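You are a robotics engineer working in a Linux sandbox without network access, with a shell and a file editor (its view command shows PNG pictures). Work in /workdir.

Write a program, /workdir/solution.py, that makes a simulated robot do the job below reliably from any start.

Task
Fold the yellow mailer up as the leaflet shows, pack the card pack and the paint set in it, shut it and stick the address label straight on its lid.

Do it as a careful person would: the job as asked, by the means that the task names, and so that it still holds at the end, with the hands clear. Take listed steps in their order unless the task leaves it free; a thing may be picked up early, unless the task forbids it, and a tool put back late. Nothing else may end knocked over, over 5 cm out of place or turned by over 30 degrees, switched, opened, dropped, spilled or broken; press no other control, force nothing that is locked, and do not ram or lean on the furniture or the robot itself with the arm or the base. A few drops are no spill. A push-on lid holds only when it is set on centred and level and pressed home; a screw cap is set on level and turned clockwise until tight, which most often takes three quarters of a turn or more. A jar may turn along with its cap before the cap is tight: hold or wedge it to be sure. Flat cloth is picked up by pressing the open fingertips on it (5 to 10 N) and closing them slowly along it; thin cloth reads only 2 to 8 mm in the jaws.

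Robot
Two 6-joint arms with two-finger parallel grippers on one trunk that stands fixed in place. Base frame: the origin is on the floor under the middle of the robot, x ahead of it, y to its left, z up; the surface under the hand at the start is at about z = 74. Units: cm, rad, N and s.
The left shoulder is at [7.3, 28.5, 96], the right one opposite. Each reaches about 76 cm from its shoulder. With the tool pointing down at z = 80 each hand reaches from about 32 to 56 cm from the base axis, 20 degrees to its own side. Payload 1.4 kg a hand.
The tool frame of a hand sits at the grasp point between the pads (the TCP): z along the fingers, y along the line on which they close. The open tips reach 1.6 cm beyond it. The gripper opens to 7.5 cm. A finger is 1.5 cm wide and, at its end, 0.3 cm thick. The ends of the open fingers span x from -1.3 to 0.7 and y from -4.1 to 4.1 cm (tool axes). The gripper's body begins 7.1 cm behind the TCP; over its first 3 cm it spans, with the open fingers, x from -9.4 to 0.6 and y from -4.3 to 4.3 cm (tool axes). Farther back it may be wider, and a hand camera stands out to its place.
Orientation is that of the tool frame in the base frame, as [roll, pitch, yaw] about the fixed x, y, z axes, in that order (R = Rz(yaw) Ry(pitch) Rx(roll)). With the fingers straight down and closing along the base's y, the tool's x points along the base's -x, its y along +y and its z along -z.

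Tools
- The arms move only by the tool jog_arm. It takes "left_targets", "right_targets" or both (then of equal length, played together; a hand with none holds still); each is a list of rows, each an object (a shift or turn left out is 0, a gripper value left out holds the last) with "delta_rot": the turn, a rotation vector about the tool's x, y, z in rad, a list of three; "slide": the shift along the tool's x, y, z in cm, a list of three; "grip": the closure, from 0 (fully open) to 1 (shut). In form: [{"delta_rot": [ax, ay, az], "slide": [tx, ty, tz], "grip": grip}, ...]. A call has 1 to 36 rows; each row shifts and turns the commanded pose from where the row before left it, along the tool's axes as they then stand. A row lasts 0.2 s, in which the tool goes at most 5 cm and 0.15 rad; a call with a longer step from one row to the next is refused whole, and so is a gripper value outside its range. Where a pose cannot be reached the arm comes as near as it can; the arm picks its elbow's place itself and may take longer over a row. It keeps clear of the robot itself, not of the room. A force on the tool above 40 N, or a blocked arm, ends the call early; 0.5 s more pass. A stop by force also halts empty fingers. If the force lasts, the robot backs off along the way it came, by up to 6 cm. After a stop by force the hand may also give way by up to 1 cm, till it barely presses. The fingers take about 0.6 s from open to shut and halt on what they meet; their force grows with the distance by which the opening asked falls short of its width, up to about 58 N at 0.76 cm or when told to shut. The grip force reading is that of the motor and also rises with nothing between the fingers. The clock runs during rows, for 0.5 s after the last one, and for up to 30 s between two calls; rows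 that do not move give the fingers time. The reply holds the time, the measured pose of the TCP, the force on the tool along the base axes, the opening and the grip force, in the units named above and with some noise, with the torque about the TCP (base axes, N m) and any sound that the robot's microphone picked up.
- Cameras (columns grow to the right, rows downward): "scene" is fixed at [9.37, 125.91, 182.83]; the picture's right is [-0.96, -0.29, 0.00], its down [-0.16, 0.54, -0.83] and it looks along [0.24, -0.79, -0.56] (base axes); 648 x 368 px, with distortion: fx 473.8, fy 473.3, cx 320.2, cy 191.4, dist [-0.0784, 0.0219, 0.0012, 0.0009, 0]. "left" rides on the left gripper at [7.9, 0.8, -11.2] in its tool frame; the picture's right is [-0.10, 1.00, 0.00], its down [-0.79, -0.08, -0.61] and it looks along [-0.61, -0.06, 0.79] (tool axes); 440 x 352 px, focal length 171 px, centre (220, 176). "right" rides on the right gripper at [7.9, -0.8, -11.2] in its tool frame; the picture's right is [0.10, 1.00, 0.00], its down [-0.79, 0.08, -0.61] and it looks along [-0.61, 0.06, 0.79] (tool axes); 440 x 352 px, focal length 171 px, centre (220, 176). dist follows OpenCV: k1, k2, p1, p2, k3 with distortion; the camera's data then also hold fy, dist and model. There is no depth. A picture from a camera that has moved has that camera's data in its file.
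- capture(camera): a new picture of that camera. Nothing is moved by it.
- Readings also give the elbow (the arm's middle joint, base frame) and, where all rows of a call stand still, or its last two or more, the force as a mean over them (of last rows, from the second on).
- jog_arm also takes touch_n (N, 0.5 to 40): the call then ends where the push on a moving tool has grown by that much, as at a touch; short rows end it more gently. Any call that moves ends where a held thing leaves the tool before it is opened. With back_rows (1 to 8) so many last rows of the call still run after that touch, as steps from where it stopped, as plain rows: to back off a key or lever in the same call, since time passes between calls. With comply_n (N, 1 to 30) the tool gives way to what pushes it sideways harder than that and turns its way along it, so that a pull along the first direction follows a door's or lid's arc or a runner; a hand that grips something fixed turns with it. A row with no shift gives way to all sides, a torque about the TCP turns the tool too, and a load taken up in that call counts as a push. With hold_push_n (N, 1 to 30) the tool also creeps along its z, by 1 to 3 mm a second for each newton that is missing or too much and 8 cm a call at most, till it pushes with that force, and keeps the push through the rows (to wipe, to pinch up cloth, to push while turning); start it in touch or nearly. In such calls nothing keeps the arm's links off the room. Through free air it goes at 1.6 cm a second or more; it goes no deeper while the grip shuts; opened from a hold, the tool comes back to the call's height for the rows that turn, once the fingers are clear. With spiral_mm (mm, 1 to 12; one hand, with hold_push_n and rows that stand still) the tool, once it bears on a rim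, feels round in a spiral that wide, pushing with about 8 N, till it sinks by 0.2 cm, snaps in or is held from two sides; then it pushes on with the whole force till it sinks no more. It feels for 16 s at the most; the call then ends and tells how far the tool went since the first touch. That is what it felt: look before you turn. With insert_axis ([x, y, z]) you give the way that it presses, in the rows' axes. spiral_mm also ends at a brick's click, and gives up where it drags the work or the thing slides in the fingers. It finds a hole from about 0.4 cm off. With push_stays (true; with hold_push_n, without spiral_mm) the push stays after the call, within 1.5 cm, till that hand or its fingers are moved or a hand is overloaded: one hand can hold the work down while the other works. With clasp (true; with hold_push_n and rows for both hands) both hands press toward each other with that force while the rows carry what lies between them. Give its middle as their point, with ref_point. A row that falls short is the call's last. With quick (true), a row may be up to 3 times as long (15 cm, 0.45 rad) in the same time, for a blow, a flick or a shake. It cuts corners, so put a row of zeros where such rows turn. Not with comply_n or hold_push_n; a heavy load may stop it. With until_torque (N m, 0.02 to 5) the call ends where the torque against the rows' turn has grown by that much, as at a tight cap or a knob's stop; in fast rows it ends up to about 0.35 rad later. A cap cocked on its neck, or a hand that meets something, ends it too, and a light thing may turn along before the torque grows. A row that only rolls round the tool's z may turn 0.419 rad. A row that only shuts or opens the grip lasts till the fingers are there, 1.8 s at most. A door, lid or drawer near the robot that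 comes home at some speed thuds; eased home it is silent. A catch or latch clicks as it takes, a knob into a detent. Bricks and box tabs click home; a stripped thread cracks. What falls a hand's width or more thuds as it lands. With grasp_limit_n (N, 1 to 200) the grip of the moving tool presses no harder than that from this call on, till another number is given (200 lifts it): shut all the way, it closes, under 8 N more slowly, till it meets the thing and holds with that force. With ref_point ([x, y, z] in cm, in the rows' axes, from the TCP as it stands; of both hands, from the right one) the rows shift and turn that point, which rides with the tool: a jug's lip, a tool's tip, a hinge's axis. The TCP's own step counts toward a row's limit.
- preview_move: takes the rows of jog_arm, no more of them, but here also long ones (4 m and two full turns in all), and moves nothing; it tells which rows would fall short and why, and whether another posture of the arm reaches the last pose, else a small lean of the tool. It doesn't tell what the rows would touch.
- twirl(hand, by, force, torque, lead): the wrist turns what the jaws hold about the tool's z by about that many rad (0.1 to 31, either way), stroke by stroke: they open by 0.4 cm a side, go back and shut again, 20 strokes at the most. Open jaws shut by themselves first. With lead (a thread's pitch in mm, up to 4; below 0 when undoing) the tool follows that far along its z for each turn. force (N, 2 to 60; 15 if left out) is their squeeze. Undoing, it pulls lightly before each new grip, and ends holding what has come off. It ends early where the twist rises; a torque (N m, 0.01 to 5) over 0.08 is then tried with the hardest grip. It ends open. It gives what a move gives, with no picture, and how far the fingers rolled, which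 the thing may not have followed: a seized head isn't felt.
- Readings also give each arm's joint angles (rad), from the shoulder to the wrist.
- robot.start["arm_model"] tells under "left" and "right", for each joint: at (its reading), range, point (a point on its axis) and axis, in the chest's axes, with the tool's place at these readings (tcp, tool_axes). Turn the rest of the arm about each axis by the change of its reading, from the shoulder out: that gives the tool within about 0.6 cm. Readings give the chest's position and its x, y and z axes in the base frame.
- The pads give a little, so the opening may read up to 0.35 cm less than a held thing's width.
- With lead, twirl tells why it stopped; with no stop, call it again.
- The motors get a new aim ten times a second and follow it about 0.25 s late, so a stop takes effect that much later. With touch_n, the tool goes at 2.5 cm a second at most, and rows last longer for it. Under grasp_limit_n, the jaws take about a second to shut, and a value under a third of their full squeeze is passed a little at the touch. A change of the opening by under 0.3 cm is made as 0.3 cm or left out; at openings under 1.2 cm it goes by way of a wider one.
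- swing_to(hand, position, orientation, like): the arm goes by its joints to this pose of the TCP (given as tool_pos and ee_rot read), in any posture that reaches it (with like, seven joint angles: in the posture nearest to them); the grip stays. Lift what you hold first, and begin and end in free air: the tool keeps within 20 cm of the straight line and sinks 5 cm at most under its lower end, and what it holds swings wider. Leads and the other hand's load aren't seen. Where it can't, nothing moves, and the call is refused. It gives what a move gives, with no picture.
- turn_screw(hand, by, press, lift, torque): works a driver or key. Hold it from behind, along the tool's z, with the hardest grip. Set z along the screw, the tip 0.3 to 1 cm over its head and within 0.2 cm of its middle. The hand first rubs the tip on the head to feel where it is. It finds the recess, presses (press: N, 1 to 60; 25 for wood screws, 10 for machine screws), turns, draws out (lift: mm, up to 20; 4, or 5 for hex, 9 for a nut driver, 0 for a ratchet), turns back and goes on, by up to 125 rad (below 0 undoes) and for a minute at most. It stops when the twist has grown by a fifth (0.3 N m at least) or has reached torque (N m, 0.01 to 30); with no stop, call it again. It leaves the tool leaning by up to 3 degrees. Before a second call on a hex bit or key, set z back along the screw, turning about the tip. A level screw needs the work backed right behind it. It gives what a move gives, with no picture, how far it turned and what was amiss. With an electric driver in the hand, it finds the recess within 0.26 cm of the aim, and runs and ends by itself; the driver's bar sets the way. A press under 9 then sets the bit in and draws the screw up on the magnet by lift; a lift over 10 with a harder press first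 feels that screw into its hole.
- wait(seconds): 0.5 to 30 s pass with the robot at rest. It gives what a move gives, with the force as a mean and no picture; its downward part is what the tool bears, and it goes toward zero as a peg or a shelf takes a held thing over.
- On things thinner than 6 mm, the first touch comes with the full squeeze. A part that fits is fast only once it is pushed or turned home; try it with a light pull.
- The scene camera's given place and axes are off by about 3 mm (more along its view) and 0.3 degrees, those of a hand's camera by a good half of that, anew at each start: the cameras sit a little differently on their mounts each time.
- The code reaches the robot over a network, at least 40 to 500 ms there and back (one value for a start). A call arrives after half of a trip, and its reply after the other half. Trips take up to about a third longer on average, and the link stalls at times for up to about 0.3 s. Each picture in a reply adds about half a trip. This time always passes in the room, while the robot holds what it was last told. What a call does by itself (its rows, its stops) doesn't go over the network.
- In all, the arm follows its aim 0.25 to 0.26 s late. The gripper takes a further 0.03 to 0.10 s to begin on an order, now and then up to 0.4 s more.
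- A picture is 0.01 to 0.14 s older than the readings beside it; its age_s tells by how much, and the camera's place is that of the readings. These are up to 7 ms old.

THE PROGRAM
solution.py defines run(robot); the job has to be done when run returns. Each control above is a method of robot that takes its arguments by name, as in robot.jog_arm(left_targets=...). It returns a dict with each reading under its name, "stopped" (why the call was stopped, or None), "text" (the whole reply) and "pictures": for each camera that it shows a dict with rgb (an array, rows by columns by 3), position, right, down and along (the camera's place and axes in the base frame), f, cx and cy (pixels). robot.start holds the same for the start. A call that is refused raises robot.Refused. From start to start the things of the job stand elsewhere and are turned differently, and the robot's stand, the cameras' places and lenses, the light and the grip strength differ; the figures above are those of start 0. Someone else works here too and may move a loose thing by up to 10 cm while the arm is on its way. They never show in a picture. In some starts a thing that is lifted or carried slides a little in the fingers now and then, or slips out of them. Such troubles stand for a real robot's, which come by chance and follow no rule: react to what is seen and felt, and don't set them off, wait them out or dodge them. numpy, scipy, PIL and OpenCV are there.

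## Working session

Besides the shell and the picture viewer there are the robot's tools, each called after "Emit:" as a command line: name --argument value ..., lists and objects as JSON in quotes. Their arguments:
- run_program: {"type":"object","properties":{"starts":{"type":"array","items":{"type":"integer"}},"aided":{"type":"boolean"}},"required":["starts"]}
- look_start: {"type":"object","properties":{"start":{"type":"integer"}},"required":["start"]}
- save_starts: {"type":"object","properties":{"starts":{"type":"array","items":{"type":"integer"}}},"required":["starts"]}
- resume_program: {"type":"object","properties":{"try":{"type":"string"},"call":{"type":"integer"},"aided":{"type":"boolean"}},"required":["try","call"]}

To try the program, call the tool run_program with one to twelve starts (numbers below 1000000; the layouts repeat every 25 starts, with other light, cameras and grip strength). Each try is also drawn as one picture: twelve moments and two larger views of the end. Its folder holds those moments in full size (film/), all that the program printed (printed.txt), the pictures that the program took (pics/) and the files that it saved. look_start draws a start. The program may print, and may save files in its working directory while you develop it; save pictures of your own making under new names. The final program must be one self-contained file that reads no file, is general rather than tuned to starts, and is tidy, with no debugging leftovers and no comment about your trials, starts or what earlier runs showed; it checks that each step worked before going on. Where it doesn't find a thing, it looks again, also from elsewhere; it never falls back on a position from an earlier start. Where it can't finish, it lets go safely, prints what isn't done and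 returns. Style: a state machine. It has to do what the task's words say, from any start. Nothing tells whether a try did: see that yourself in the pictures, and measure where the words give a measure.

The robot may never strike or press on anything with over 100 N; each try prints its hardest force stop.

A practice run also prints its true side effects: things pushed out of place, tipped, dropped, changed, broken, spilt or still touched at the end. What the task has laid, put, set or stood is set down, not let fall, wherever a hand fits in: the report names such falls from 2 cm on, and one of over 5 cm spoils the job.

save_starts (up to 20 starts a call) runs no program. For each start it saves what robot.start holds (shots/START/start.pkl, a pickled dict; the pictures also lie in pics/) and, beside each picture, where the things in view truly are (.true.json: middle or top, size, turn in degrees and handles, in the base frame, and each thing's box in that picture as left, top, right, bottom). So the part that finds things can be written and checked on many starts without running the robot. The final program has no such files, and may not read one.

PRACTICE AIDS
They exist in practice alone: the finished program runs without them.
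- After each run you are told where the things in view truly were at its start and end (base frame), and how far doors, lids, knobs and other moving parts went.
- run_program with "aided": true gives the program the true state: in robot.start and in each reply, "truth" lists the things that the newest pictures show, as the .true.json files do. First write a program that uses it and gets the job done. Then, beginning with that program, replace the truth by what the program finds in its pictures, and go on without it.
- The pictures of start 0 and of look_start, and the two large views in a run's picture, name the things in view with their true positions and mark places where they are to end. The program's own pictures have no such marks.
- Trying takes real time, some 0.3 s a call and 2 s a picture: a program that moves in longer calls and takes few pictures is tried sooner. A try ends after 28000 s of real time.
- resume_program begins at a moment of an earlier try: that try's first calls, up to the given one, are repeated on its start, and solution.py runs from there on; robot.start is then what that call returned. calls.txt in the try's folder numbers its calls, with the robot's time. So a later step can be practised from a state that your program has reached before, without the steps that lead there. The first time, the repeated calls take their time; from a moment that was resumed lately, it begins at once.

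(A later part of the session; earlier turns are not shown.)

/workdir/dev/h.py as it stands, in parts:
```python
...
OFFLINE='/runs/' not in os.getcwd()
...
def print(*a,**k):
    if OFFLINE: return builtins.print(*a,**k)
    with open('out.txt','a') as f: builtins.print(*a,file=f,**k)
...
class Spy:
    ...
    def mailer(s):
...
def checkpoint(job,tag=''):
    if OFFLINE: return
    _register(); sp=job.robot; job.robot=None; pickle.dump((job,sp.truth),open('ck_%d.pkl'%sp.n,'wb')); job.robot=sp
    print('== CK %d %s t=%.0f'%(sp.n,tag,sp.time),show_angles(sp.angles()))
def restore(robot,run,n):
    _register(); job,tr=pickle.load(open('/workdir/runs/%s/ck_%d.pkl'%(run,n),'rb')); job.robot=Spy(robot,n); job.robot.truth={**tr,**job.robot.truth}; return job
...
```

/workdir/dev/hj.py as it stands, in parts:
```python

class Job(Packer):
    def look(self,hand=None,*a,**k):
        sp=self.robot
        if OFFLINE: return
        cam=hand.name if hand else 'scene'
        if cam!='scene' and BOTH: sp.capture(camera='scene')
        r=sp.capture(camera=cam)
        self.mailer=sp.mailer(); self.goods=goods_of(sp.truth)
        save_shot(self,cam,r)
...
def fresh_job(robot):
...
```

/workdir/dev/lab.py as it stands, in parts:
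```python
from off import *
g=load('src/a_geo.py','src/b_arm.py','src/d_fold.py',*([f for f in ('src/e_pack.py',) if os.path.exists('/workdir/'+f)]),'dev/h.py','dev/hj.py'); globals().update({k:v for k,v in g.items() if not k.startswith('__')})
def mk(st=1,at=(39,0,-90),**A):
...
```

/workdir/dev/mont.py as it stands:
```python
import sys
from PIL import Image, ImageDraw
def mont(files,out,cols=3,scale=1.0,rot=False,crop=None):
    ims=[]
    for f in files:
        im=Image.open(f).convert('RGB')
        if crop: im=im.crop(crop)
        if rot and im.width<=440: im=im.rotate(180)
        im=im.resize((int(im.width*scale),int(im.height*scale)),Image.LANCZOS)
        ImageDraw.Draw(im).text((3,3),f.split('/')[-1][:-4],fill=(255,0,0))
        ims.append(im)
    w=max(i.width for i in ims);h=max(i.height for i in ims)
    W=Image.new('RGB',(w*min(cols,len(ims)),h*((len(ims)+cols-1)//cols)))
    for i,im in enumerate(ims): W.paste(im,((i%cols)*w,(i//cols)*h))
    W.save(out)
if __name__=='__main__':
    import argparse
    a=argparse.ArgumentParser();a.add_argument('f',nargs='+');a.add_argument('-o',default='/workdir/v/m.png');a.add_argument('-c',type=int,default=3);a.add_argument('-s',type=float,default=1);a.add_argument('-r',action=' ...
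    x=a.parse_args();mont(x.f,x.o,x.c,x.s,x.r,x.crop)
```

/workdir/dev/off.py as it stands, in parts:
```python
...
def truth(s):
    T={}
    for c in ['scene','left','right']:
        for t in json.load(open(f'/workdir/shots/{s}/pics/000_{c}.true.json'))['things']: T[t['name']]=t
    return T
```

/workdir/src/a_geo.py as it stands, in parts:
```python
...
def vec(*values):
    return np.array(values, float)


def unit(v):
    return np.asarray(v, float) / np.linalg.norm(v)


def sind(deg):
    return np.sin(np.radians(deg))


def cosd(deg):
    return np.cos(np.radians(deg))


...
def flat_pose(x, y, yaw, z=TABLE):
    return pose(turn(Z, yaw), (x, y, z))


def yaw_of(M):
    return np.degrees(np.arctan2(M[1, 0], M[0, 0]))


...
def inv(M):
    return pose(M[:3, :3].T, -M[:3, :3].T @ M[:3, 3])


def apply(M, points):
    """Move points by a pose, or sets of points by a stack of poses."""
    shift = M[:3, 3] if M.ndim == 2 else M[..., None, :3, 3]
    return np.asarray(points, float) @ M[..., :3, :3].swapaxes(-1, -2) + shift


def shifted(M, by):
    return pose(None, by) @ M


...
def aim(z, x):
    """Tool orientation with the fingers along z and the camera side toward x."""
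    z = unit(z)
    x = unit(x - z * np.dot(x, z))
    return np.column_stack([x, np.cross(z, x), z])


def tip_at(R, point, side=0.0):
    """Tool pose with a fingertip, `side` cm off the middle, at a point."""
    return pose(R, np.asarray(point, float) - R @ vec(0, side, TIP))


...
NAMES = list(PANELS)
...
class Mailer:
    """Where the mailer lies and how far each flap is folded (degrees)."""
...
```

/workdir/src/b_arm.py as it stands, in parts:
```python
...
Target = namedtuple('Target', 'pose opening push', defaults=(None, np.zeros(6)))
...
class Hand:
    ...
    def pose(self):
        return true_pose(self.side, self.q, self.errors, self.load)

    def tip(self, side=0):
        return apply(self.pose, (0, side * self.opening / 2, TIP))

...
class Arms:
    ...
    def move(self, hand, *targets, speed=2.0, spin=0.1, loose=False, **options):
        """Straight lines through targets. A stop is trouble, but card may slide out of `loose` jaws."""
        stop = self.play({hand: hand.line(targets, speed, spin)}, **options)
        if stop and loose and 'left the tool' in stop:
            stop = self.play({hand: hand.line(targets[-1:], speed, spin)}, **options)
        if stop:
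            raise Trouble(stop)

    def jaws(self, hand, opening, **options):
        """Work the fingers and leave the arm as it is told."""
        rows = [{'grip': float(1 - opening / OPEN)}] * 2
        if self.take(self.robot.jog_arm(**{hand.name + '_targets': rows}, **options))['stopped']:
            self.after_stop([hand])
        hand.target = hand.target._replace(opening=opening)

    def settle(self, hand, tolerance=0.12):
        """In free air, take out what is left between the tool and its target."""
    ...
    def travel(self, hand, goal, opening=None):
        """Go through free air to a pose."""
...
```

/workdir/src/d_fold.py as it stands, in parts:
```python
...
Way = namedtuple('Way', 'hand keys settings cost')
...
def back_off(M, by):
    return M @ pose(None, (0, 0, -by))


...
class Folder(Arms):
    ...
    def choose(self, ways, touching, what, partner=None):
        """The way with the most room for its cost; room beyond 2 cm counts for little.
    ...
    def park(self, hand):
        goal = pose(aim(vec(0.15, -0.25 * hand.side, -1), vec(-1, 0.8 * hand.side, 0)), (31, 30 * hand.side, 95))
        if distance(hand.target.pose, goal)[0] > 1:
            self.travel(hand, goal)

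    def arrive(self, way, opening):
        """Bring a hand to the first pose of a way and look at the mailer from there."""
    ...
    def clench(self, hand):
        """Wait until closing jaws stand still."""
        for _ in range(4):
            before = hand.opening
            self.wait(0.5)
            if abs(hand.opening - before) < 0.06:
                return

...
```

View /workdir/v/a.png

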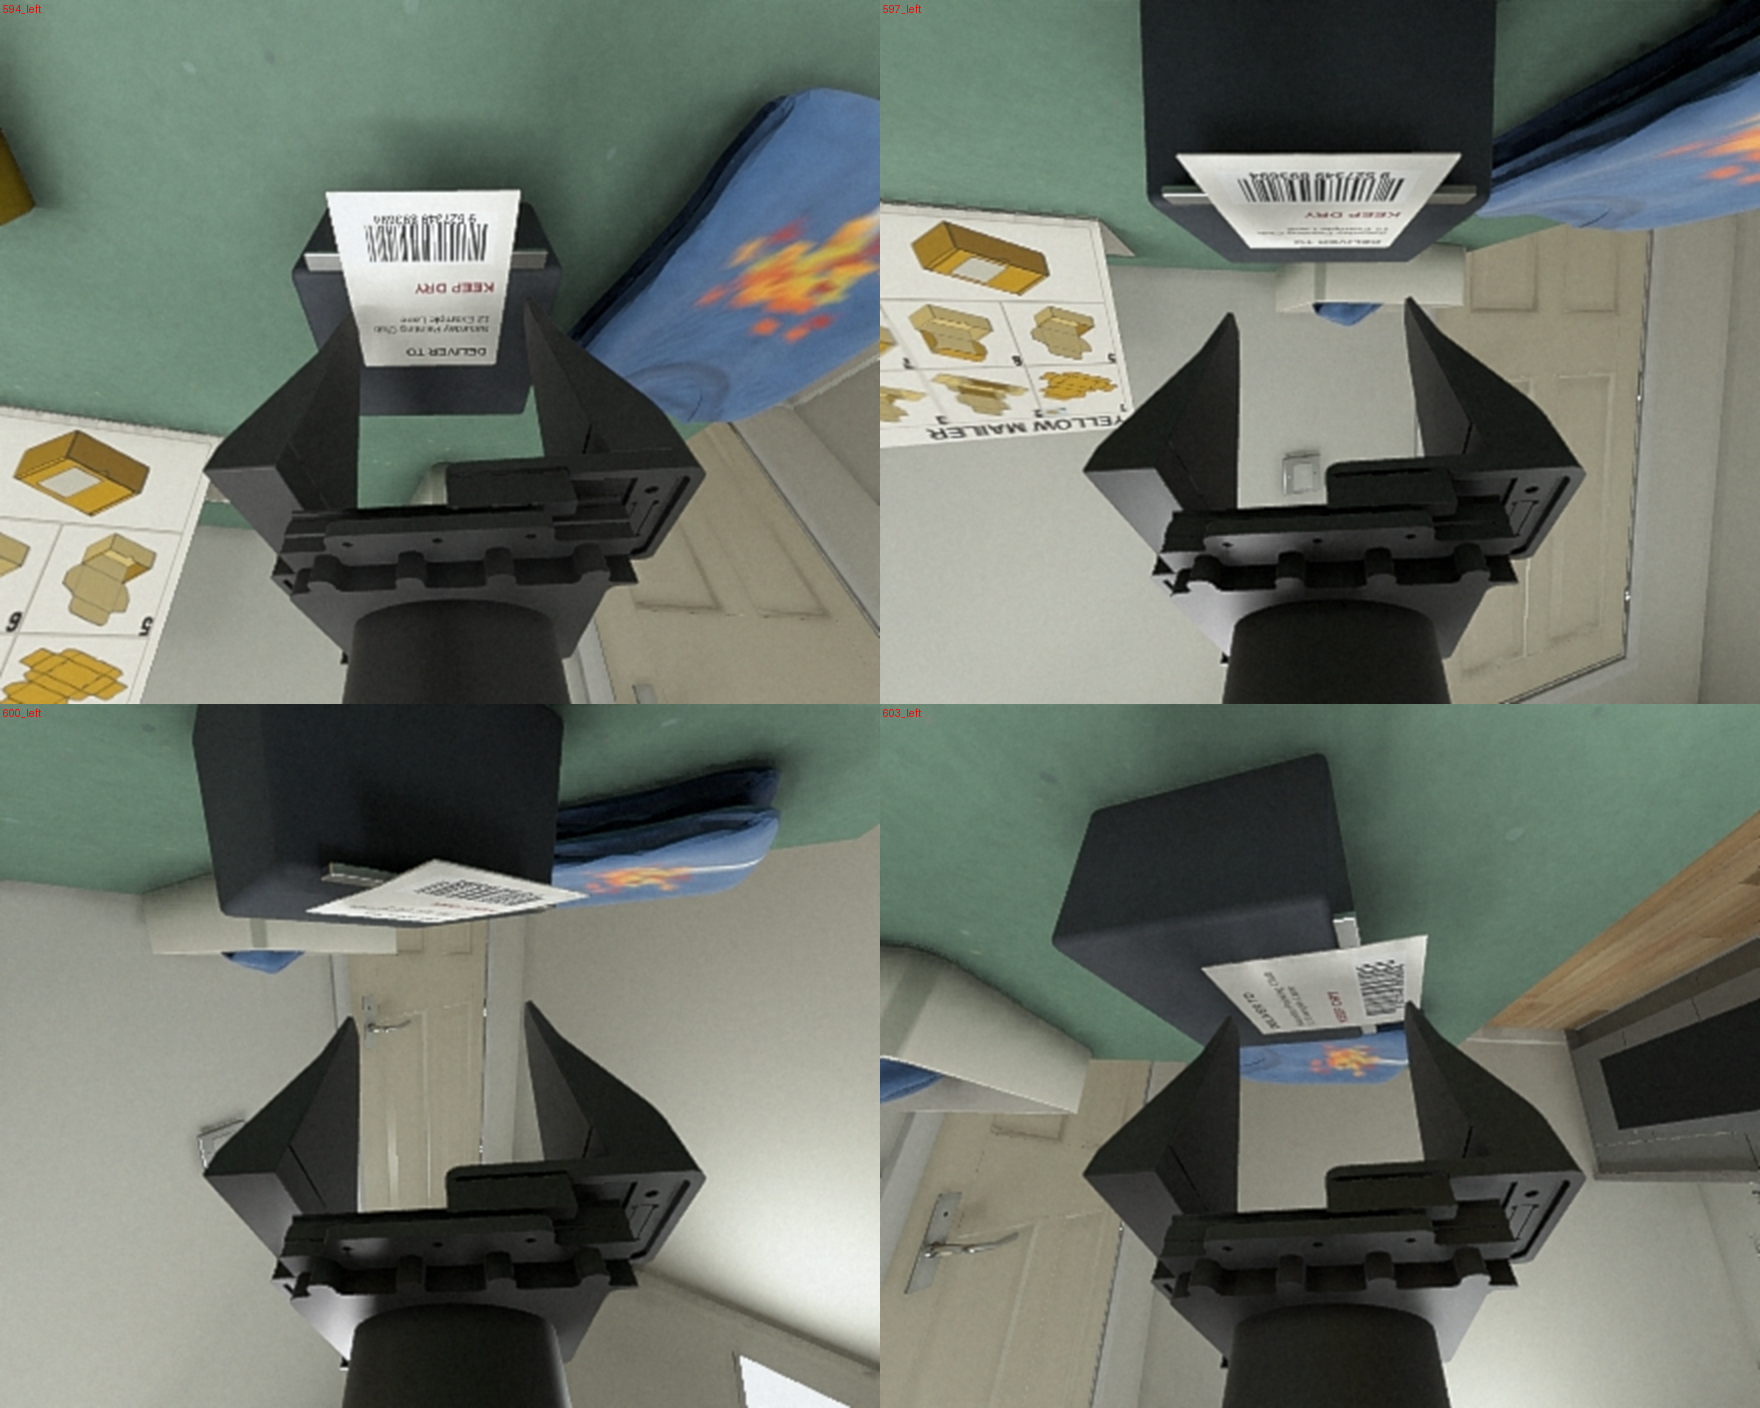

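```bash
cd /workdir; cat dev/o dev/off.py dev/lab.py dev/lg; cat > src/f_label.py <<'EOF'


# ---------------------------------------------------------------- the label

LABEL = vec(7, 9)
BITE, LID_TOP = 1.3, 6.3


class Labeller(Packer):
    """Peels the label off its feeder and sticks it on the lid."""

    def label_spot(self):
        return self.mailer.place @ pose(None, (0, 0, LID_TOP))

    def plan_peel(self):
        """A pinch on the label's free end, as flat as the arm can make it both at the feeder and at the box."""
        ways = []
        for hand, pitch, facing in product(self.hands.values(), (30, 38, 46, 54, 62), (1, -1)):
            hold = tip_at(aim(vec(0, cosd(pitch), -sind(pitch)), facing * X), (0.3 * facing, BITE - LABEL[1] / 2, 0))
            here, there = self.label @ hold, shifted(self.label_spot() @ hold, 0.5 * Z)
            keys = [(back_off(here, 5), 4), (here, 4), (shifted(here, 9 * Z), 0), (shifted(there, 8 * Z), 0), (there, 0)]
            ways.append(Way(hand, [key + (self.mailer,) for key in keys], (hold, pitch), pitch / 25))
        return self.choose(ways, ['feeder', 'lid'], 'take the label')
EOF
sed -i 's#src/e_pack.py#src/e_pack.py src/f_label.py#' dev/mk; sed -i 's/class Job(Packer)/class Job(Labeller)/' dev/hj.py
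cat > dev/x9.py <<'EOF'
def label_pose(T): t=T['address label']; return flat_pose(*t['centre'][:2],t['yaw'],t['centre'][2])
def cam_pose(h,eye,at,up):
    Rm=Rotation.from_rotvec((-0.4962,-0.5475,1.6015) if h.side>0 else (-0.5336,-0.4838,1.4155)).as_matrix()
    z=unit(at-eye); x=unit(np.cross(z,up)); return pose(np.column_stack([x,np.cross(z,x),z]),eye)@inv(pose(Rm,(7.9,.8*h.side,-11.2)))
def lab(job,h,tag):
    job.look(h); t=job.robot.fresh.get('address label'); print(tag,t and {k:v for k,v in t.items() if k not in('name','box')}, 'tip',h.tip())
def main(robot):
    job=restore(robot,'064_start1',527) if not OFFLINE else fresh_job(robot); L,R=job.hands[1],job.hands[-1]
    if OFFLINE: job.mailer=Mailer(flat_pose(41.8,-1,-93),{n:90 for n in NAMES if n!='base'})
    job.park(R); job.label=label_pose(job.robot.truth)
    w=job.plan_peel(); h=w.hand; hold,pitch=w.settings; job.arrive(w,4); M=job.label@hold
    job.move(h,back_off(M,3)); job.settle(h); job.move(h,M,speed=.7); job.settle(h); lab(job,h,'around'); checkpoint(job,'around')
    job.jaws(h,0,grasp_limit_n=30); job.clench(h); lab(job,h,'shut'); checkpoint(job,'shut')
    Y_=job.label[:3,1]
    for d in (1.5*Z,4*Z+.5*Y_,7*Z+1*Y_,11*Z):
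        job.move(h,Target(shifted(M,d),0),speed=.7); lab(job,h,'lift'); checkpoint(job,'lift')
EOF
cd dev; cat o | head; ./o x9.py
```

```text
#!/bin/bash
cd /workdir/dev; python3 offrun.py src/a_geo.py src/b_arm.py src/d_fold.py src/e_pack.py dev/h.py dev/hj.py dev/$1 2>&1 | grep -v '^#' | cut -c1-260
import sys,os,pickle,json
os.environ['OPENBLAS_NUM_THREADS']='1'
def load(*files):
    g={'__name__':'solmod'}; exec(compile(''.join(open('/workdir/'+f).read() for f in files),'sol','exec'),g); return g
class Refused(Exception): pass
class Fake:
    Refused=Refused
    def __init__(s,g,st=1):
        s.g=g; s.start={k:v for k,v in pickle.load(open(f'/workdir/shots/{st}/start.pkl','rb')).items()}; s.r=dict(s.start); s.r['stopped']=None; s.r['text']=''; s.r.pop('truth',None); [d.update({h+k:[0,0,0] for h in('left','right') for k in('_wrist_force','_ft_torque')}) for d in(s.r,s.start)]
    def jog_arm(s,**k):
        g=s.g; Ro=g['Rotation']; r=s.r=dict(s.r); n=0
        for h in('left','right'):
            M=g['pose'](Ro.from_euler('xyz',r[h+'_ee_rot']).as_matrix(),r[h+'_tool_pos'])
            for row in k.get(h+'_targets',[]):
                M=M@g['twist'](row.get('delta_rot',[0]*3)+row.get('slide',[0]*3)); s.m=5.3 if k.get('grasp_limit_n')==30 else getattr(s,'m',.3) if row['grip']>.3 else .3; r[h+'_opening']=max(s.m,7.5*(1-row['grip'])); n=max(n,len(k[h+'_targets']))
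            r[h+'_ee_rot']=Ro.from_matrix(M[:3,:3]).as_euler('xyz'); r[h+'_tool_pos']=M[:3,3]
        r['time']+=.2*n+.8; return r
    def wait(s,seconds): s.r['time']+=seconds; return s.r
def truth(s):
    T={}
    for c in ['scene','left','right']:
        for t in json.load(open(f'/workdir/shots/{s}/pics/000_{c}.true.json'))['things']: T[t['name']]=t
    return T
from off import *
g=load('src/a_geo.py','src/b_arm.py','src/d_fold.py',*([f for f in ('src/e_pack.py',) if os.path.exists('/workdir/'+f)]),'dev/h.py','dev/hj.py'); globals().update({k:v for k,v in g.items() if not k.startswith('__')})
def mk(st=1,at=(39,0,-90),**A):
    g['TRUTH']=truth(st); job=fresh_job(Fake(g,st)); N={short(n):n for n in NAMES}
    if at: job.mailer=Mailer(flat_pose(*at),{N[k]:v for k,v in A.items()})
    return job,job.hands[1],job.hands[-1]
def explain(f,key,n=12):
    "best way for each value of key(settings)"
    old=Folder.choose
    def ch(self,ways,touching,what,partner=None):
        G={}
        for w in ways: G.setdefault((w.hand.name[0],key(w.settings)),[]).append(w)
        for k,W in list(G.items())[:n]:
            w=max(W,key=lambda w:min(eases(self,w,touching,partner)[0].min(),2)-w.cost); e,p=eases(self,w,touching,partner); j=int(np.argmin(e))
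            print(k,desc(w.settings),'k%d'%j,why(self,w.hand,*w.keys[j],touching,p))
    Folder.choose=ch
    try: f()
    finally: Folder.choose=old
#!/bin/bash
# lg run [from-pattern]
sed -n "/${2:-.}/,\$p" /workdir/runs/$1/out.txt | grep -v '^#.* o[0-9.]* $' | grep -v '^== CK.*XX' | cut -c1-150
#!/bin/bash
cd /workdir/dev; python3 offrun.py src/a_geo.py src/b_arm.py src/d_fold.py src/e_pack.py dev/h.py dev/hj.py dev/$1 2>&1 | grep -v '^#' | cut -c1-260
Traceback (most recent call last):
  File "/workdir/dev/offrun.py", line 3, in <module>
    g=load(*sys.argv[1:]); st=int(os.environ.get('ST',1)); g['TRUTH']=truth(st); g['VAR']=int(os.environ.get('VAR',0)); t=time.time(); g['run'](Fake(g,st)); print('cpu',time.time()-t)
  File "/workdir/dev/off.py", line 4, in load
    g={'__name__':'solmod'}; exec(compile(''.join(open('/workdir/'+f).read() for f in files),'sol','exec'),g); return g
                             ~~~~^^^^^^^^^^^^^^^^^^^^^^^^^^^^^^^^^^^^^^^^^^^^^^^^^^^^^^^^^^^^^^^^^^^^^^^^^^^^
  File "sol", line 1191, in <module>
NameError: name 'Labeller' is not defined
```

```bash
cd /workdir/dev; sed -i 's#src/e_pack.py#src/e_pack.py src/f_label.py#' o; sed -i "s#('src/e_pack.py',)#('src/e_pack.py','src/f_label.py')#" lab.py; ./o x9.py; for s in 0 2 3 4 5 6 7 8 9 10 11 12 13 14 15 16 17 18 19 20 21 22 23 24; do echo $s $(ST=$s ./o x9.py | grep -m2 -e '> take' -e best -e TROUB | head -1| cut -c1-150); done
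```

```text
 > take the label left (xy -0.3 -4.5 yaw -180 tilt 52, 38) cost 3.2 k4 tu/finger0:1.1 trunk/link1:1.9
around None tip [39.56 29.66 81.56]
shut None tip [39.56 29.66 81.56]
lift None tip [39.85 29.54 83.2 ]
lift None tip [40.35 29.57 85.64]
lift None tip [40.81 29.75 88.66]
lift None tip [39.76 29.46 92.73]
cpu 0.1299879550933838
0 > take the label left (xy -0.3 -4.1 yaw -180 tilt 36, 54) cost 3.5 k4 tu/finger0:1.5 trunk/link1:6.5
2 > take the label left (xy -0.3 -4.5 yaw -180 tilt 52, 38) cost 3.2 k4 tu/finger0:1.1 trunk/link1:1.9
3 best [-1.8 -1.9 4.7 -1.8 -1.8] left (at 0.3 -4.6 slant -180 f-1, 30) trunk/link1:-1.9 j3:5.8
4 best [ 6. 5.8 11.4 -1.8 -1.8] left (at 0.3 -4.6 slant -180 f-1, 30) j6:-1.8 trunk/link1:4.3
5 > take the label left (xy -0.3 -4.5 yaw -180 tilt 52, 38) cost 3.2 k4 tu/finger0:1.1 trunk/link1:1.9
6 > take the label left (xy -0.3 -4.0 yaw -180 tilt 28, 62) cost 3.8 k0 j6:1.4 trunk/body:7.4
7 > take the label left (xy -0.3 -4.5 yaw -180 tilt 52, 38) cost 3.2 k4 tu/finger0:1.1 trunk/link1:1.9
8 > take the label left (xy -0.3 -4.0 yaw -180 tilt 28, 62) cost 3.6 k4 tu/finger0:1.7 table/finger0:7.4
9 > take the label left (xy -0.3 -4.5 yaw -180 tilt 52, 38) cost 3.2 k4 tu/finger0:1.1 trunk/link1:1.9
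10 > take the label left (xy -0.3 -4.5 yaw -180 tilt 52, 38) cost 3.2 k4 tu/finger0:1.1 trunk/link1:1.9
11 > take the label left (xy -0.3 -4.5 yaw -180 tilt 52, 38) cost 3.2 k4 tu/finger0:1.1 trunk/link1:1.9
12 > take the label left (xy -0.3 -4.1 yaw -180 tilt 36, 54) cost 3.5 k4 tu/finger0:1.5 trunk/link1:6.5
13 > take the label left (xy -0.3 -4.1 yaw -180 tilt 36, 54) cost 3.5 k4 tu/finger0:1.5 trunk/link1:6.5
14 > take the label right (at 0.3 -4.6 slant -180 f-1, 30) cost 3.2 k4 trunk/link1:0.8 tu/finger1:1.0
15 best [ 0.1 -0.6 6.1 9.2 1.7] left (xy -0.3 -4.0 yaw -180 tilt 28, 62) trunk/body:-0.6 j3:2.5
16 > take the label left (xy -0.3 -4.3 yaw -180 tilt 44, 46) cost 3.4 k0 j3:1.2 trunk/link1:3.4
17 best [ 0.2 1.7 6.2 -1.8 -1.8] left (at 0.3 -4.6 slant -180 f-1, 30) j6:-1.8 trunk/link1:4.3
18 > take the label left (xy -0.3 -4.3 yaw -180 tilt 44, 46) cost 3.3 k4 tu/finger0:1.3 trunk/link1:4.0
19 best [-0.8 -1.7 5.4 -3.1 -3.1] left (xy 0.3 -4.5 yaw 0 tilt 52, 38) j6:-3.1 trunk/link1:6.9
20 > take the label left (xy -0.3 -4.3 yaw -180 tilt 44, 46) cost 3.3 k4 tu/finger0:1.3 trunk/link1:4.0
21 > take the label left (xy -0.3 -4.5 yaw -180 tilt 52, 38) cost 3.2 k4 tu/finger0:1.1 trunk/link1:1.9
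22 > take the label left (xy -0.3 -4.5 yaw -180 tilt 52, 38) cost 3.2 k4 tu/finger0:1.1 trunk/link1:1.9
23 > take the label right (xy 0.3 -4.5 yaw 0 tilt 52, 38) cost 3.2 k4 tu/finger0:1.1 trunk/link1:2.3
24 > take the label left (xy -0.3 -4.5 yaw -180 tilt 52, 38) cost 3.2 k4 tu/finger0:1.1 trunk/link1:1.9
```

```bash
cd /workdir; dev/mk dev/x9.py
```

```text
(no output)
```

Emit:
resume_program --try "064_start1" --call 527 --aided true

```text
start 1: the program ran to its end; ended at 784 s after 27 calls; force stops 0; side effects: parcel label is still touched; picture: runs/066_start1/film.png
truly, at the start (base frame, cm): yellow mailer middle [36.7, 1.4, 74.1], turned -88.0 degrees; card pack middle [44.5, -31.8, 76.0], turned -172.0 degrees; yellow mailer inside top [37.1, 1.4, 74.3], turned -88.0 degrees; paint set middle [45.1, -41.8, 76.0], turned -179.0 degrees; address label middle [42.7, 30.3, 81.5], turned -73.0 degrees; yellow mailer left front ear middle [27.6, 12.8, 74.1], turned to -0.0 degrees (shut 90.0, open 0.0); yellow mailer left outer wall middle [36.4, 13.8, 74.1], turned to -0.0 degrees (shut 90.0, open 0.0); yellow mailer left wall top middle [36.3, 17.2, 74.1], turned to 0.0 degrees (shut 90.0, open 0.0); yellow mailer front wall middle [27.8, 1.2, 74.1], turned to 0.0 degrees (shut 90.0, open 0.0); yellow mailer left inner wall middle [36.2, 20.5, 74.1], turned to 0.0 degrees (shut 90.0, open 0.0); yellow mailer left back ear middle [45.2, 13.3, 74.1], turned to 0.0 degrees (shut 90.0, open 0.0); yellow mailer back wall middle [45.7, 1.7, 74.1], turned to -0.0 degrees (shut 90.0, open 0.0); yellow mailer right inner wall middle [37.2, -17.7, 74.1], turned to 0.0 degrees (shut 90.0, open 0.0); yellow mailer right wall top middle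 [37.1, -14.3, 74.1], turned to 0.0 degrees (shut 90.0, open 0.0); yellow mailer right front ear middle [28.2, -10.4, 74.1], turned to -0.0 degrees (shut 90.0, open 0.0); yellow mailer right outer wall middle [37.1, -11.0, 74.1], turned to -0.0 degrees (shut 90.0, open 0.0)
truly, at the end (base frame, cm): address label middle [42.0, 30.2, 90.0], turned -73.0 degrees; label feeder middle [46.3, 31.5, 77.7], turned -73.0 degrees; small goods board middle [44.8, -36.8, 74.5], turned -176.0 degrees; yellow mailer left wall top middle [42.2, 8.0, 80.3], turned to 86.6 degrees (shut 90.0, open 0.0); yellow mailer right wall top middle [41.3, -10.0, 80.3], turned to 85.3 degrees (shut 90.0, open 0.0); yellow mailer left outer wall middle [42.2, 8.4, 77.2], turned to 89.6 degrees (shut 90.0, open 0.0); yellow mailer left lid wing middle [42.2, 7.0, 77.8], turned to 94.9 degrees (shut 90.0, open 0.0); folded painting t-shirt middle [42.0, 51.5, 77.1], turned -89.0 degrees; yellow mailer right outer wall middle [41.3, -10.3, 77.2], turned to 89.6 degrees (shut 90.0, open 0.0); yellow mailer right inner wall middle [41.3, -9.6, 77.3], turned to 94.0 degrees (shut 90.0, open 0.0); folded painting t-shirt middle [43.0, 51.9, 75.0], turned -91.0 degrees; yellow mailer lid middle [41.8, -1.0, 80.0], turned to 91.1 degrees (shut 90.0, open 0.0); yellow mailer front wall middle [35.8, -0.7, 77.2], turned to 89.2 degrees (shut 90.0, open 0.0); blue ringed brush middle [62.0, -46.2, 76.1], turned -90.0 degrees; red ringed brush middle [62.0, -49.3, 76.1], turned -90.0 degrees; yellow ringed brush middle [62.0, -52.4, 76.1], turned -90.0 degrees
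truly, parts that move: yellow mailer left front ear turns from 90 (shut) to 0 (open) degrees: -0 at the start, -0 to -0 on the way, -0 at the end; yellow mailer left outer wall turns from 90 (shut) to 0 (open) degrees: -0 at the start, -0 to 89.6 on the way, 89.6 at the end; yellow mailer left wall top turns from 90 (shut) to 0 (open) degrees: 0 at the start, 0 to 86.6 on the way, 86.6 at the end; yellow mailer front wall turns from 90 (shut) to 0 (open) degrees: 0 at the start, 0 to 89.2 on the way, 89.2 at the end; yellow mailer left inner wall turns from 90 (shut) to 0 (open) degrees: 0 at the start, 0 to 92.7 on the way, 92.7 at the end; yellow mailer left back ear turns from 90 (shut) to 0 (open) degrees: 0 at the start, 0 to 0 on the way, 0 at the end; yellow mailer back wall turns from 90 (shut) to 0 (open) degrees: -0 at the start, -0 to 91.2 on the way, 91.2 at the end; yellow mailer right inner wall turns from 90 (shut) to 0 (open) degrees: 0 at the start, 0 to 94 on the way, 94 at the end
```

```bash
cd /workdir; r=$(ls -d runs/* | tail -1); cut -c1-260 $r/out.txt; python3 dev/mont.py $r/pics/*_left.png -s 1.3 -c 3 -o v/a.png
```

```text
#528 763s r [29.1 -8.8 19.1] m[-0.04 0.33 -0.33] 0.5° F [1 3 1] o6.02 
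 > take the label left (xy -0.3 -4.5 yaw -180 tilt 52, 38) cost 2.9 k4 fr/finger2:1.5 trunk/link1:1.9
#529 766s l [-29.4 -7.8 10.3] m[-0.25 -0.38 -0.27] 0.8° F [-1 0 2] o3.96 
#532 768s l [-29.7 -6 9.4] m[-0.04 0.01 0.03] 0.2° F [-0 -2 2] o3.96 
#533 769s l [-30.7 -3.6 7.6] m[-0.15 0.14 0.14] 0.3° F [-0 -1 1] o3.96 
#534 770s l [-30.6 -3.6 7.6] m[-0.07 0.16 0.09] 0.4° F [1 1 -1] o3.96 
#535 771s l [-30.6 -3.7 7.5] m[-0.09 0.11 0.04] 0.2° F [-0 1 2] o3.96 
#536 772s l [-30.5 -3.8 7.5] m[-0.01 0.01 0.03] 0.2° F [-1 1 -2] o3.96 
around {'centre': [42.7, 30.3, 81.5], 'size': [7.0, 9.0, 0.0], 'yaw': -73.0, 'tilt': 0, 'foot_top_z': [81.4, 81.6]} tip [39.56 29.66 81.53]
== CK 538 around t=772 Lfe=90 Lo=90 Lr=87 fr=89 Li=93 Lbe=90 ba=91 Ri=94 Rr=85 Rfe=90 Ro=90 Rbe=90 li=91 Rw=89 tu=88 Lw=95
 tab 8.58 0.12 #539 jaws 0.00>0.04 grip 18 Fz 4  
shut {'centre': [43.2, 30.4, 82.4], 'size': [7.0, 9.0, 0.0], 'yaw': -72.0, 'tilt': 0, 'foot_top_z': [81.5, 83.3]} tip [39.84 29.79 82.73]
== CK 542 shut t=776 Lfe=90 Lo=90 Lr=87 fr=89 Li=93 Lbe=90 ba=91 Ri=94 Rr=85 Rfe=90 Ro=90 Rbe=90 li=91 Rw=89 tu=88 Lw=95
#543 778s l [-30.6 -3.6 9.3] m[-0.08 0.19 0.29] 0.9° F [0 0 -3] o0.04 
lift {'centre': [43.1, 30.3, 82.7], 'size': [7.0, 9.0, 0.0], 'yaw': -72.0, 'tilt': 9, 'foot_top_z': [81.5, 83.8]} tip [39.75 29.72 83.29]
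== CK 545 lift t=778 Lfe=90 Lo=90 Lr=87 fr=89 Li=93 Lbe=90 ba=91 Ri=94 Rr=85 Rfe=90 Ro=90 Rbe=90 li=91 Rw=89 tu=88 Lw=95
#546 779s l [-30.5 -3.2 11.7] m[0.17 0.13 0.18] 0.5° F [1 -1 -1] o0.04 
lift {'centre': [43.2, 30.1, 83.9], 'size': [7.0, 9.0, 0.0], 'yaw': -73.0, 'tilt': 31, 'foot_top_z': [81.5, 86.2]} tip [40.15 29.62 85.68]
== CK 548 lift t=779 Lfe=90 Lo=90 Lr=87 fr=89 Li=93 Lbe=90 ba=91 Ri=94 Rr=85 Rfe=90 Ro=90 Rbe=90 li=91 Rw=89 tu=88 Lw=95
#549 781s l [-30.7 -2.8 14.8] m[0.17 0.02 0.26] 0.5° F [0 0 -1] o0.04 
lift {'centre': [43.1, 30.1, 86.2], 'size': [7.0, 9.0, 0.0], 'yaw': -73.0, 'tilt': 44, 'foot_top_z': [83.2, 89.3]} tip [40.52 29.77 88.76]
== CK 551 lift t=781 Lfe=90 Lo=90 Lr=87 fr=89 Li=93 Lbe=90 ba=91 Ri=94 Rr=85 Rfe=90 Ro=90 Rbe=90 li=91 Rw=89 tu=88 Lw=95
#552 784s l [-30.4 -3.8 18.6] m[0.06 -0.02 0.06] 0.7° F [-1 -0 -2] o0.04 
lift {'centre': [42.0, 30.2, 90.0], 'size': [7.0, 9.0, 0.0], 'yaw': -73.0, 'tilt': 44, 'foot_top_z': [86.9, 93.1]} tip [39.53 29.6  92.56]
== CK 554 lift t=784 Lfe=90 Lo=90 Lr=87 fr=89 Li=93 Lbe=90 ba=91 Ri=94 Rr=85 Rfe=90 Ro=90 Rbe=90 li=91 Rw=89 tu=88 Lw=95
```

View /workdir/v/a.png

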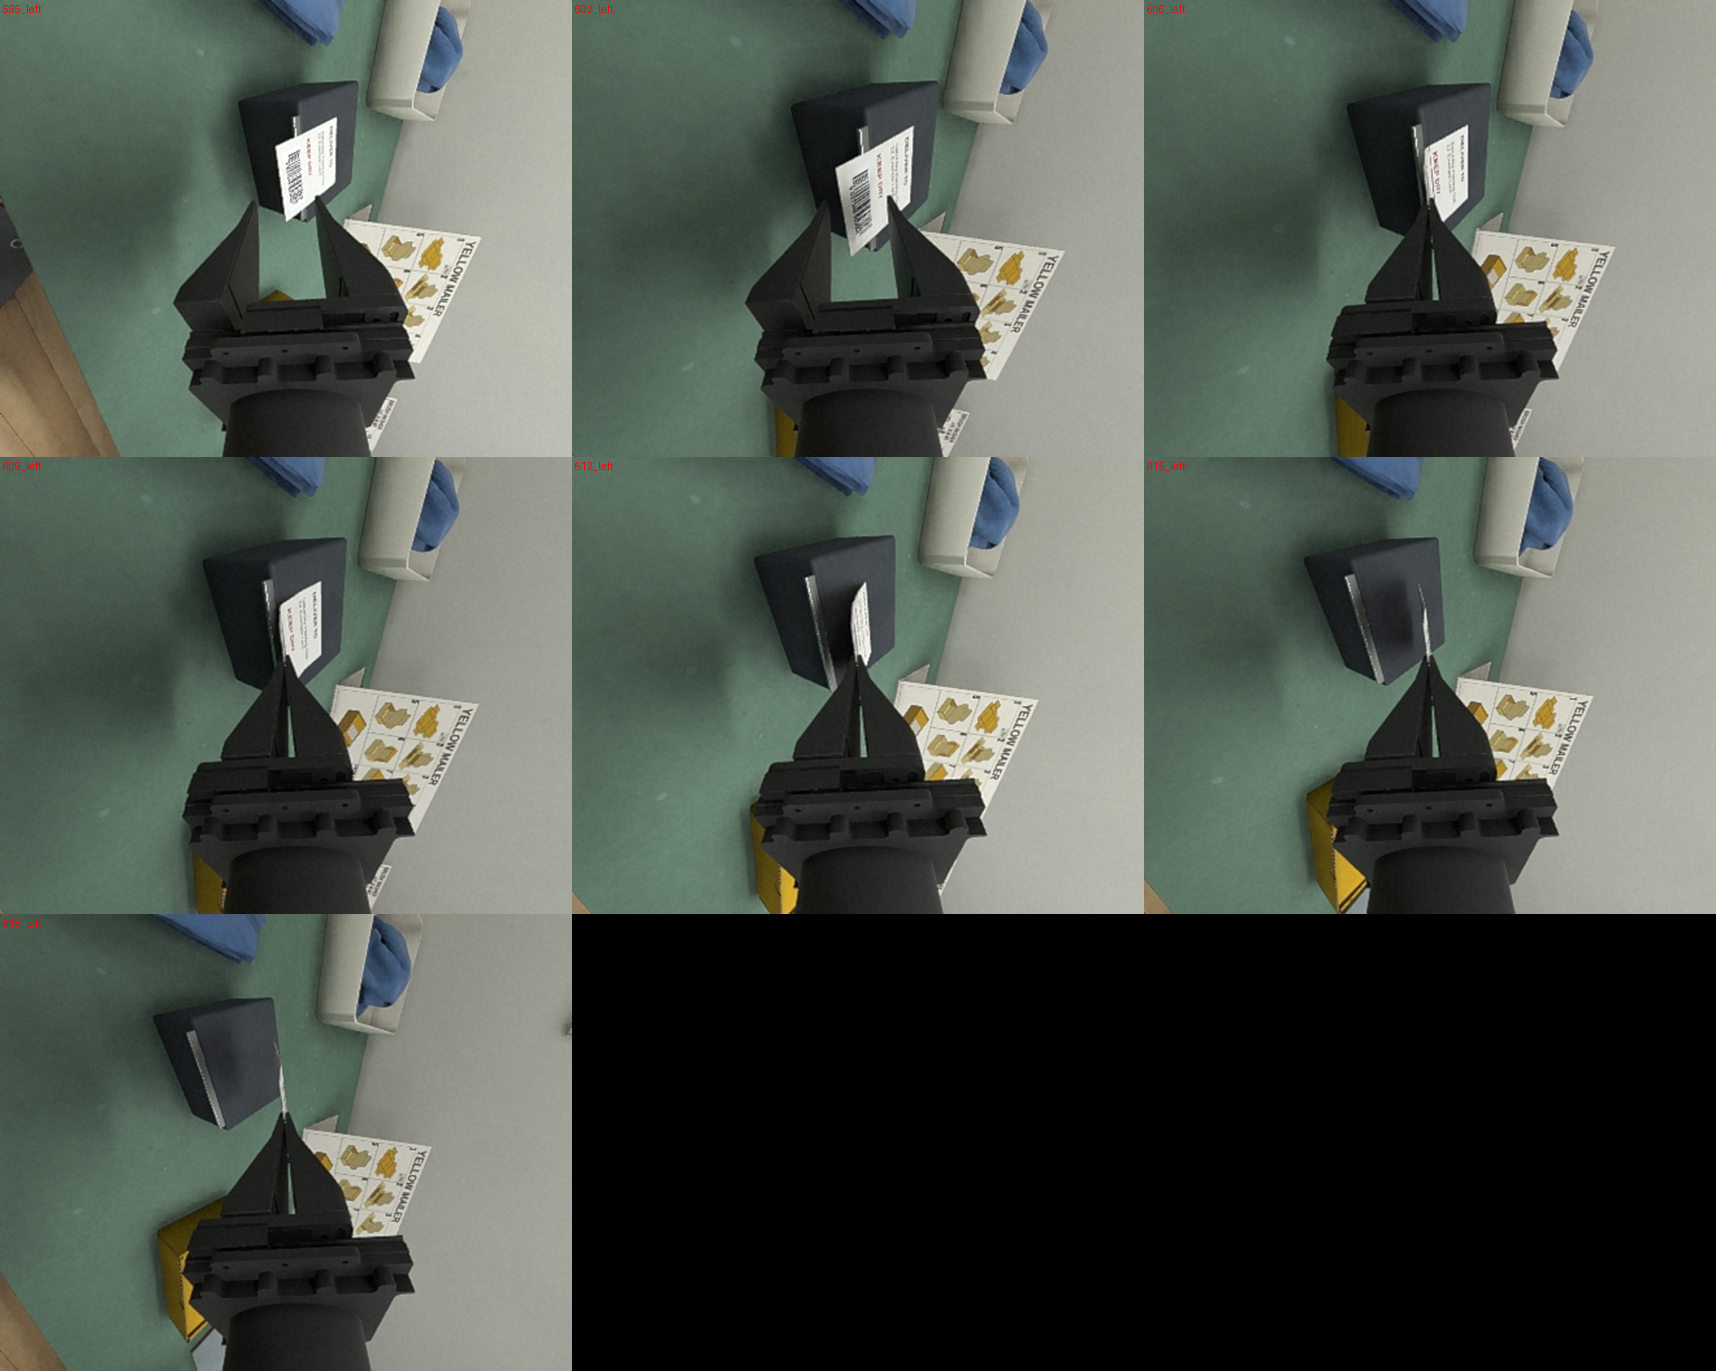

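```bash
cd /workdir; cat > dev/x9.py <<'EOF'
def label_pose(T): t=T['address label']; return flat_pose(*t['centre'][:2],t['yaw'],t['centre'][2])
def lab(job,h,tag):
    job.look(h); t=job.robot.fresh.get('address label') or job.robot.truth['address label']; B=inv(job.mailer.place)
    print(tag,apply(B,t['centre']),t['yaw']-yaw_of(job.mailer.place),t['tilt'],vec(*t['foot_top_z'])-74, 'tip',apply(B,h.tip()))
def main(robot):
    job=restore(robot,'066_start1',554) if not OFFLINE else fresh_job(robot); L,R=job.hands[1],job.hands[-1]; h=L
    if OFFLINE: job.mailer=Mailer(flat_pose(41.8,-1,-93),{n:90 for n in NAMES if n!='base'})
    pitch=38; facing=-1; d=2.1
    def along(a): return vec(0,cosd(a),-sind(a))
    def at(t,o=0,up=0):
        hang=pitch+7; tip=vec(.3*facing,4.5,up)-3*along(hang*(1-t)**2)-3*along(hang*(1-t*t))-d*along(pitch)
        return job.label_spot()@tip_at(aim(along(pitch),facing*X),tip)
    job.travel(h,at(0,up=3),0); job.look(h); job.move(h,at(0,up=1)); job.settle(h); lab(job,h,'over'); checkpoint(job)
    for t in (0,.25,.5,.75,1):
        job.move(h,at(t),speed=.5); lab(job,h,'lay %.2f'%t)
    checkpoint(job)
    M=h.target.pose
    job.jaws(h,1.5); lab(job,h,'open')
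    job.move(h,Target(M@pose(None,(0,0,0)),2.5)); lab(job,h,'open')
    job.move(h,Target(back_off(M,2),2.5),speed=.5); lab(job,h,'back')
    job.move(h,Target(back_off(M,6),2.5),speed=1); lab(job,h,'back'); checkpoint(job)
EOF
dev/o x9.py | tail -3; dev/mk dev/x9.py
```

```text
back [-31.3   -0.74   7.5 ] 20.0 0 [7.4 7.6] tip [-0.24 -4.75  9.45]
back [-31.3   -0.74   7.5 ] 20.0 0 [7.4 7.6] tip [-0.29 -7.9  11.9 ]
cpu 0.1171121597290039
```

Emit:
resume_program --try "066_start1" --call 554 --aided true

```text
start 1: the program ran to its end; ended at 805 s after 35 calls; force stops 0; side effects: none; picture: runs/067_start1/film.png
truly, at the start (base frame, cm): yellow mailer middle [36.7, 1.4, 74.1], turned -88.0 degrees; card pack middle [44.5, -31.8, 76.0], turned -172.0 degrees; yellow mailer inside top [37.1, 1.4, 74.3], turned -88.0 degrees; paint set middle [45.1, -41.8, 76.0], turned -179.0 degrees; address label middle [42.7, 30.3, 81.5], turned -73.0 degrees; yellow mailer left front ear middle [27.6, 12.8, 74.1], turned to -0.0 degrees (shut 90.0, open 0.0); yellow mailer left outer wall middle [36.4, 13.8, 74.1], turned to -0.0 degrees (shut 90.0, open 0.0); yellow mailer left wall top middle [36.3, 17.2, 74.1], turned to 0.0 degrees (shut 90.0, open 0.0); yellow mailer front wall middle [27.8, 1.2, 74.1], turned to 0.0 degrees (shut 90.0, open 0.0); yellow mailer left inner wall middle [36.2, 20.5, 74.1], turned to 0.0 degrees (shut 90.0, open 0.0); yellow mailer left back ear middle [45.2, 13.3, 74.1], turned to 0.0 degrees (shut 90.0, open 0.0); yellow mailer back wall middle [45.7, 1.7, 74.1], turned to -0.0 degrees (shut 90.0, open 0.0); yellow mailer right inner wall middle [37.2, -17.7, 74.1], turned to 0.0 degrees (shut 90.0, open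 0.0); yellow mailer right wall top middle [37.1, -14.3, 74.1], turned to 0.0 degrees (shut 90.0, open 0.0); yellow mailer right front ear middle [28.2, -10.4, 74.1], turned to -0.0 degrees (shut 90.0, open 0.0); yellow mailer right outer wall middle [37.1, -11.0, 74.1], turned to -0.0 degrees (shut 90.0, open 0.0)
truly, at the end (base frame, cm): yellow mailer middle [41.2, -0.9, 74.1], turned -93.0 degrees; address label middle [41.4, -0.9, 80.3], turned -93.0 degrees; yellow mailer front wall middle [35.3, -0.6, 77.2], turned to 89.2 degrees (shut 90.0, open 0.0); yellow mailer tuck flap middle [35.6, -0.6, 77.2], turned to 89.3 degrees (shut 90.0, open 0.0); yellow mailer lid middle [41.2, -0.9, 80.1], turned to 90.3 degrees (shut 90.0, open 0.0); yellow mailer left wall top middle [41.7, 8.1, 80.3], turned to 86.6 degrees (shut 90.0, open 0.0); yellow mailer right wall top middle [40.7, -9.9, 80.3], turned to 85.3 degrees (shut 90.0, open 0.0); yellow mailer left lid wing middle [41.6, 7.1, 77.8], turned to 94.9 degrees (shut 90.0, open 0.0); yellow mailer left inner wall middle [41.7, 7.7, 77.3], turned to 92.7 degrees (shut 90.0, open 0.0); yellow mailer right inner wall middle [40.7, -9.5, 77.3], turned to 94.0 degrees (shut 90.0, open 0.0); yellow mailer left outer wall middle [41.7, 8.4, 77.2], turned to 89.6 degrees (shut 90.0, open 0.0); yellow mailer right outer wall middle [40.7, -10.2, 77.2], turned to 89.6 degrees (shut 90.0, open 0.0); yellow mailer back wall middle [47.0, -1.2, 77.2], turned to 91.2 degrees (shut 90.0, open 0.0); small goods board middle [44.8, -36.8, 74.5], turned -176.0 degrees; label feeder middle [46.3, 31.5, 77.7], turned -73.0 degrees; blue ringed brush middle [62.0, -46.2, 76.1], turned -90.0 degrees
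truly, parts that move: yellow mailer left front ear turns from 90 (shut) to 0 (open) degrees: -0 at the start, -0 to 89.5 on the way, 89.5 at the end; yellow mailer left outer wall turns from 90 (shut) to 0 (open) degrees: -0 at the start, -0 to 89.6 on the way, 89.6 at the end; yellow mailer left wall top turns from 90 (shut) to 0 (open) degrees: 0 at the start, 0 to 86.6 on the way, 86.6 at the end; yellow mailer front wall turns from 90 (shut) to 0 (open) degrees: 0 at the start, 0 to 89.2 on the way, 89.2 at the end; yellow mailer left inner wall turns from 90 (shut) to 0 (open) degrees: 0 at the start, 0 to 92.7 on the way, 92.7 at the end; yellow mailer left back ear turns from 90 (shut) to 0 (open) degrees: 0 at the start, 0 to 0 on the way, 0 at the end; yellow mailer back wall turns from 90 (shut) to 0 (open) degrees: -0 at the start, -0 to 91.2 on the way, 91.2 at the end; yellow mailer right inner wall turns from 90 (shut) to 0 (open) degrees: 0 at the start, 0 to 94 on the way, 94 at the end
```

```bash
cd /workdir; r=$(ls -d runs/* | tail -1); cut -c1-160 $r/out.txt | grep -v CK; python3 dev/mont.py $r/pics/*_left.png -s 1 -c 4 -o v/a.png
```

```text
#555 786s l [-0.4 -1.3 14.9] m[-0.07 0.09 0.04] 0.5° F [-4 -0 -1] o0.04 
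#558 788s l [-0.3 -1.4 13 ] m[-0.01 0.05 0.18] 0.4° F [1 1 1] o0.04 
#559 789s l [-0.4 -1.3 12.9] m[-0.08 0.1 0.02] 0.3° F [-0 -0 -0] o0.04 
#560 790s l [-0.4 -1.4 12.8] m[-0.07 -0.01 -0.07] 0.2° F [-2 -1 1] o0.04 
over [-0.15  1.09 10.2 ] 0.8614335632872212 44 [ 7.2 13.3] tip [-0.37 -1.41 12.76]
#563 791s l [-0.4 -1.4 12 ] m[-0.08 0 0.17] 0.4° F [1 -0 2] o0.04 
lay 0.00 [-0.15  1.09  9.4 ] 0.831992849689783 44 [ 6.4 12.5] tip [-0.38 -1.39 12.01]
#566 793s l [-0.4 -2 10.9] m[-0.15 0.05 0.05] 0.3° F [-0 0 1] o0.04 
lay 0.25 [-0.24  0.89  8.9 ] -0.16886687525010302 34 [ 6.4 11.5] tip [-0.45 -2.04 10.94]
#569 794s l [-0.3 -2.4 10.1] m[-0.02 0.16 0.22] 0.4° F [0 0 1] o0.04 
lay 0.50 [-0.03  0.7   8.5 ] -0.16863488875921462 27 [ 6.4 10.6] tip [-0.32 -2.43 10.07]
#572 796s l [-0.4 -2.8 9 ] m[-0.09 0.2 0.2 ] 0.4° F [0 0 2] o0.04 
lay 0.75 [-0.12  0.49  7.9 ] -0.16863488875921462 18 [6.4 9.5] tip [-0.39 -2.78  8.96]
#575 798s l [-0.3 -3 7.8] m[-0.05 0.19 0.18] 0.4° F [0 2 1] o0.04 
lay 1.00 [-0.12  0.39  7.3 ] -0.16233455580533018 0 [6.4 8.3] tip [-0.35 -2.96  7.78]
 tab 8.58 0.12 #578 jaws 1.50>1.54 grip 0 Fz 1  
open [-0.11  0.19  7.1 ] -0.16016409260868159 10 [6.4 7.7] tip [-0.33 -2.92  7.78]
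#581 801s l [-0.4 -3 7.6] m[-0.11 0.09 0 ] 0.5° F [-2 0 2] o2.53 
open [-0.01  0.1   6.8 ] 0.006121445151080707 5 [6.4 7.2] tip [-0.31 -2.76  7.6 ]
#584 803s l [-0.3 -4.3 8.7] m[-0.07 0.15 -0.14] 0.4° F [1 1 -1] o2.53 |box 0.0 -0.3 -0.1 0° t0 
back [-0.01  0.2   6.3 ] 0.16129909248790852 3 [6.1 6.5] tip [-0.27 -3.97  8.68]
#587 804s l [-0.2 -7.1 11.1] m[-0.02 0.13 -0.16] 0.4° F [1 1 -2] o2.53 
back [-0.01  0.2   6.3 ] 0.16129909248790852 3 [6.1 6.5] tip [-0.21 -7.15 11.13]
```

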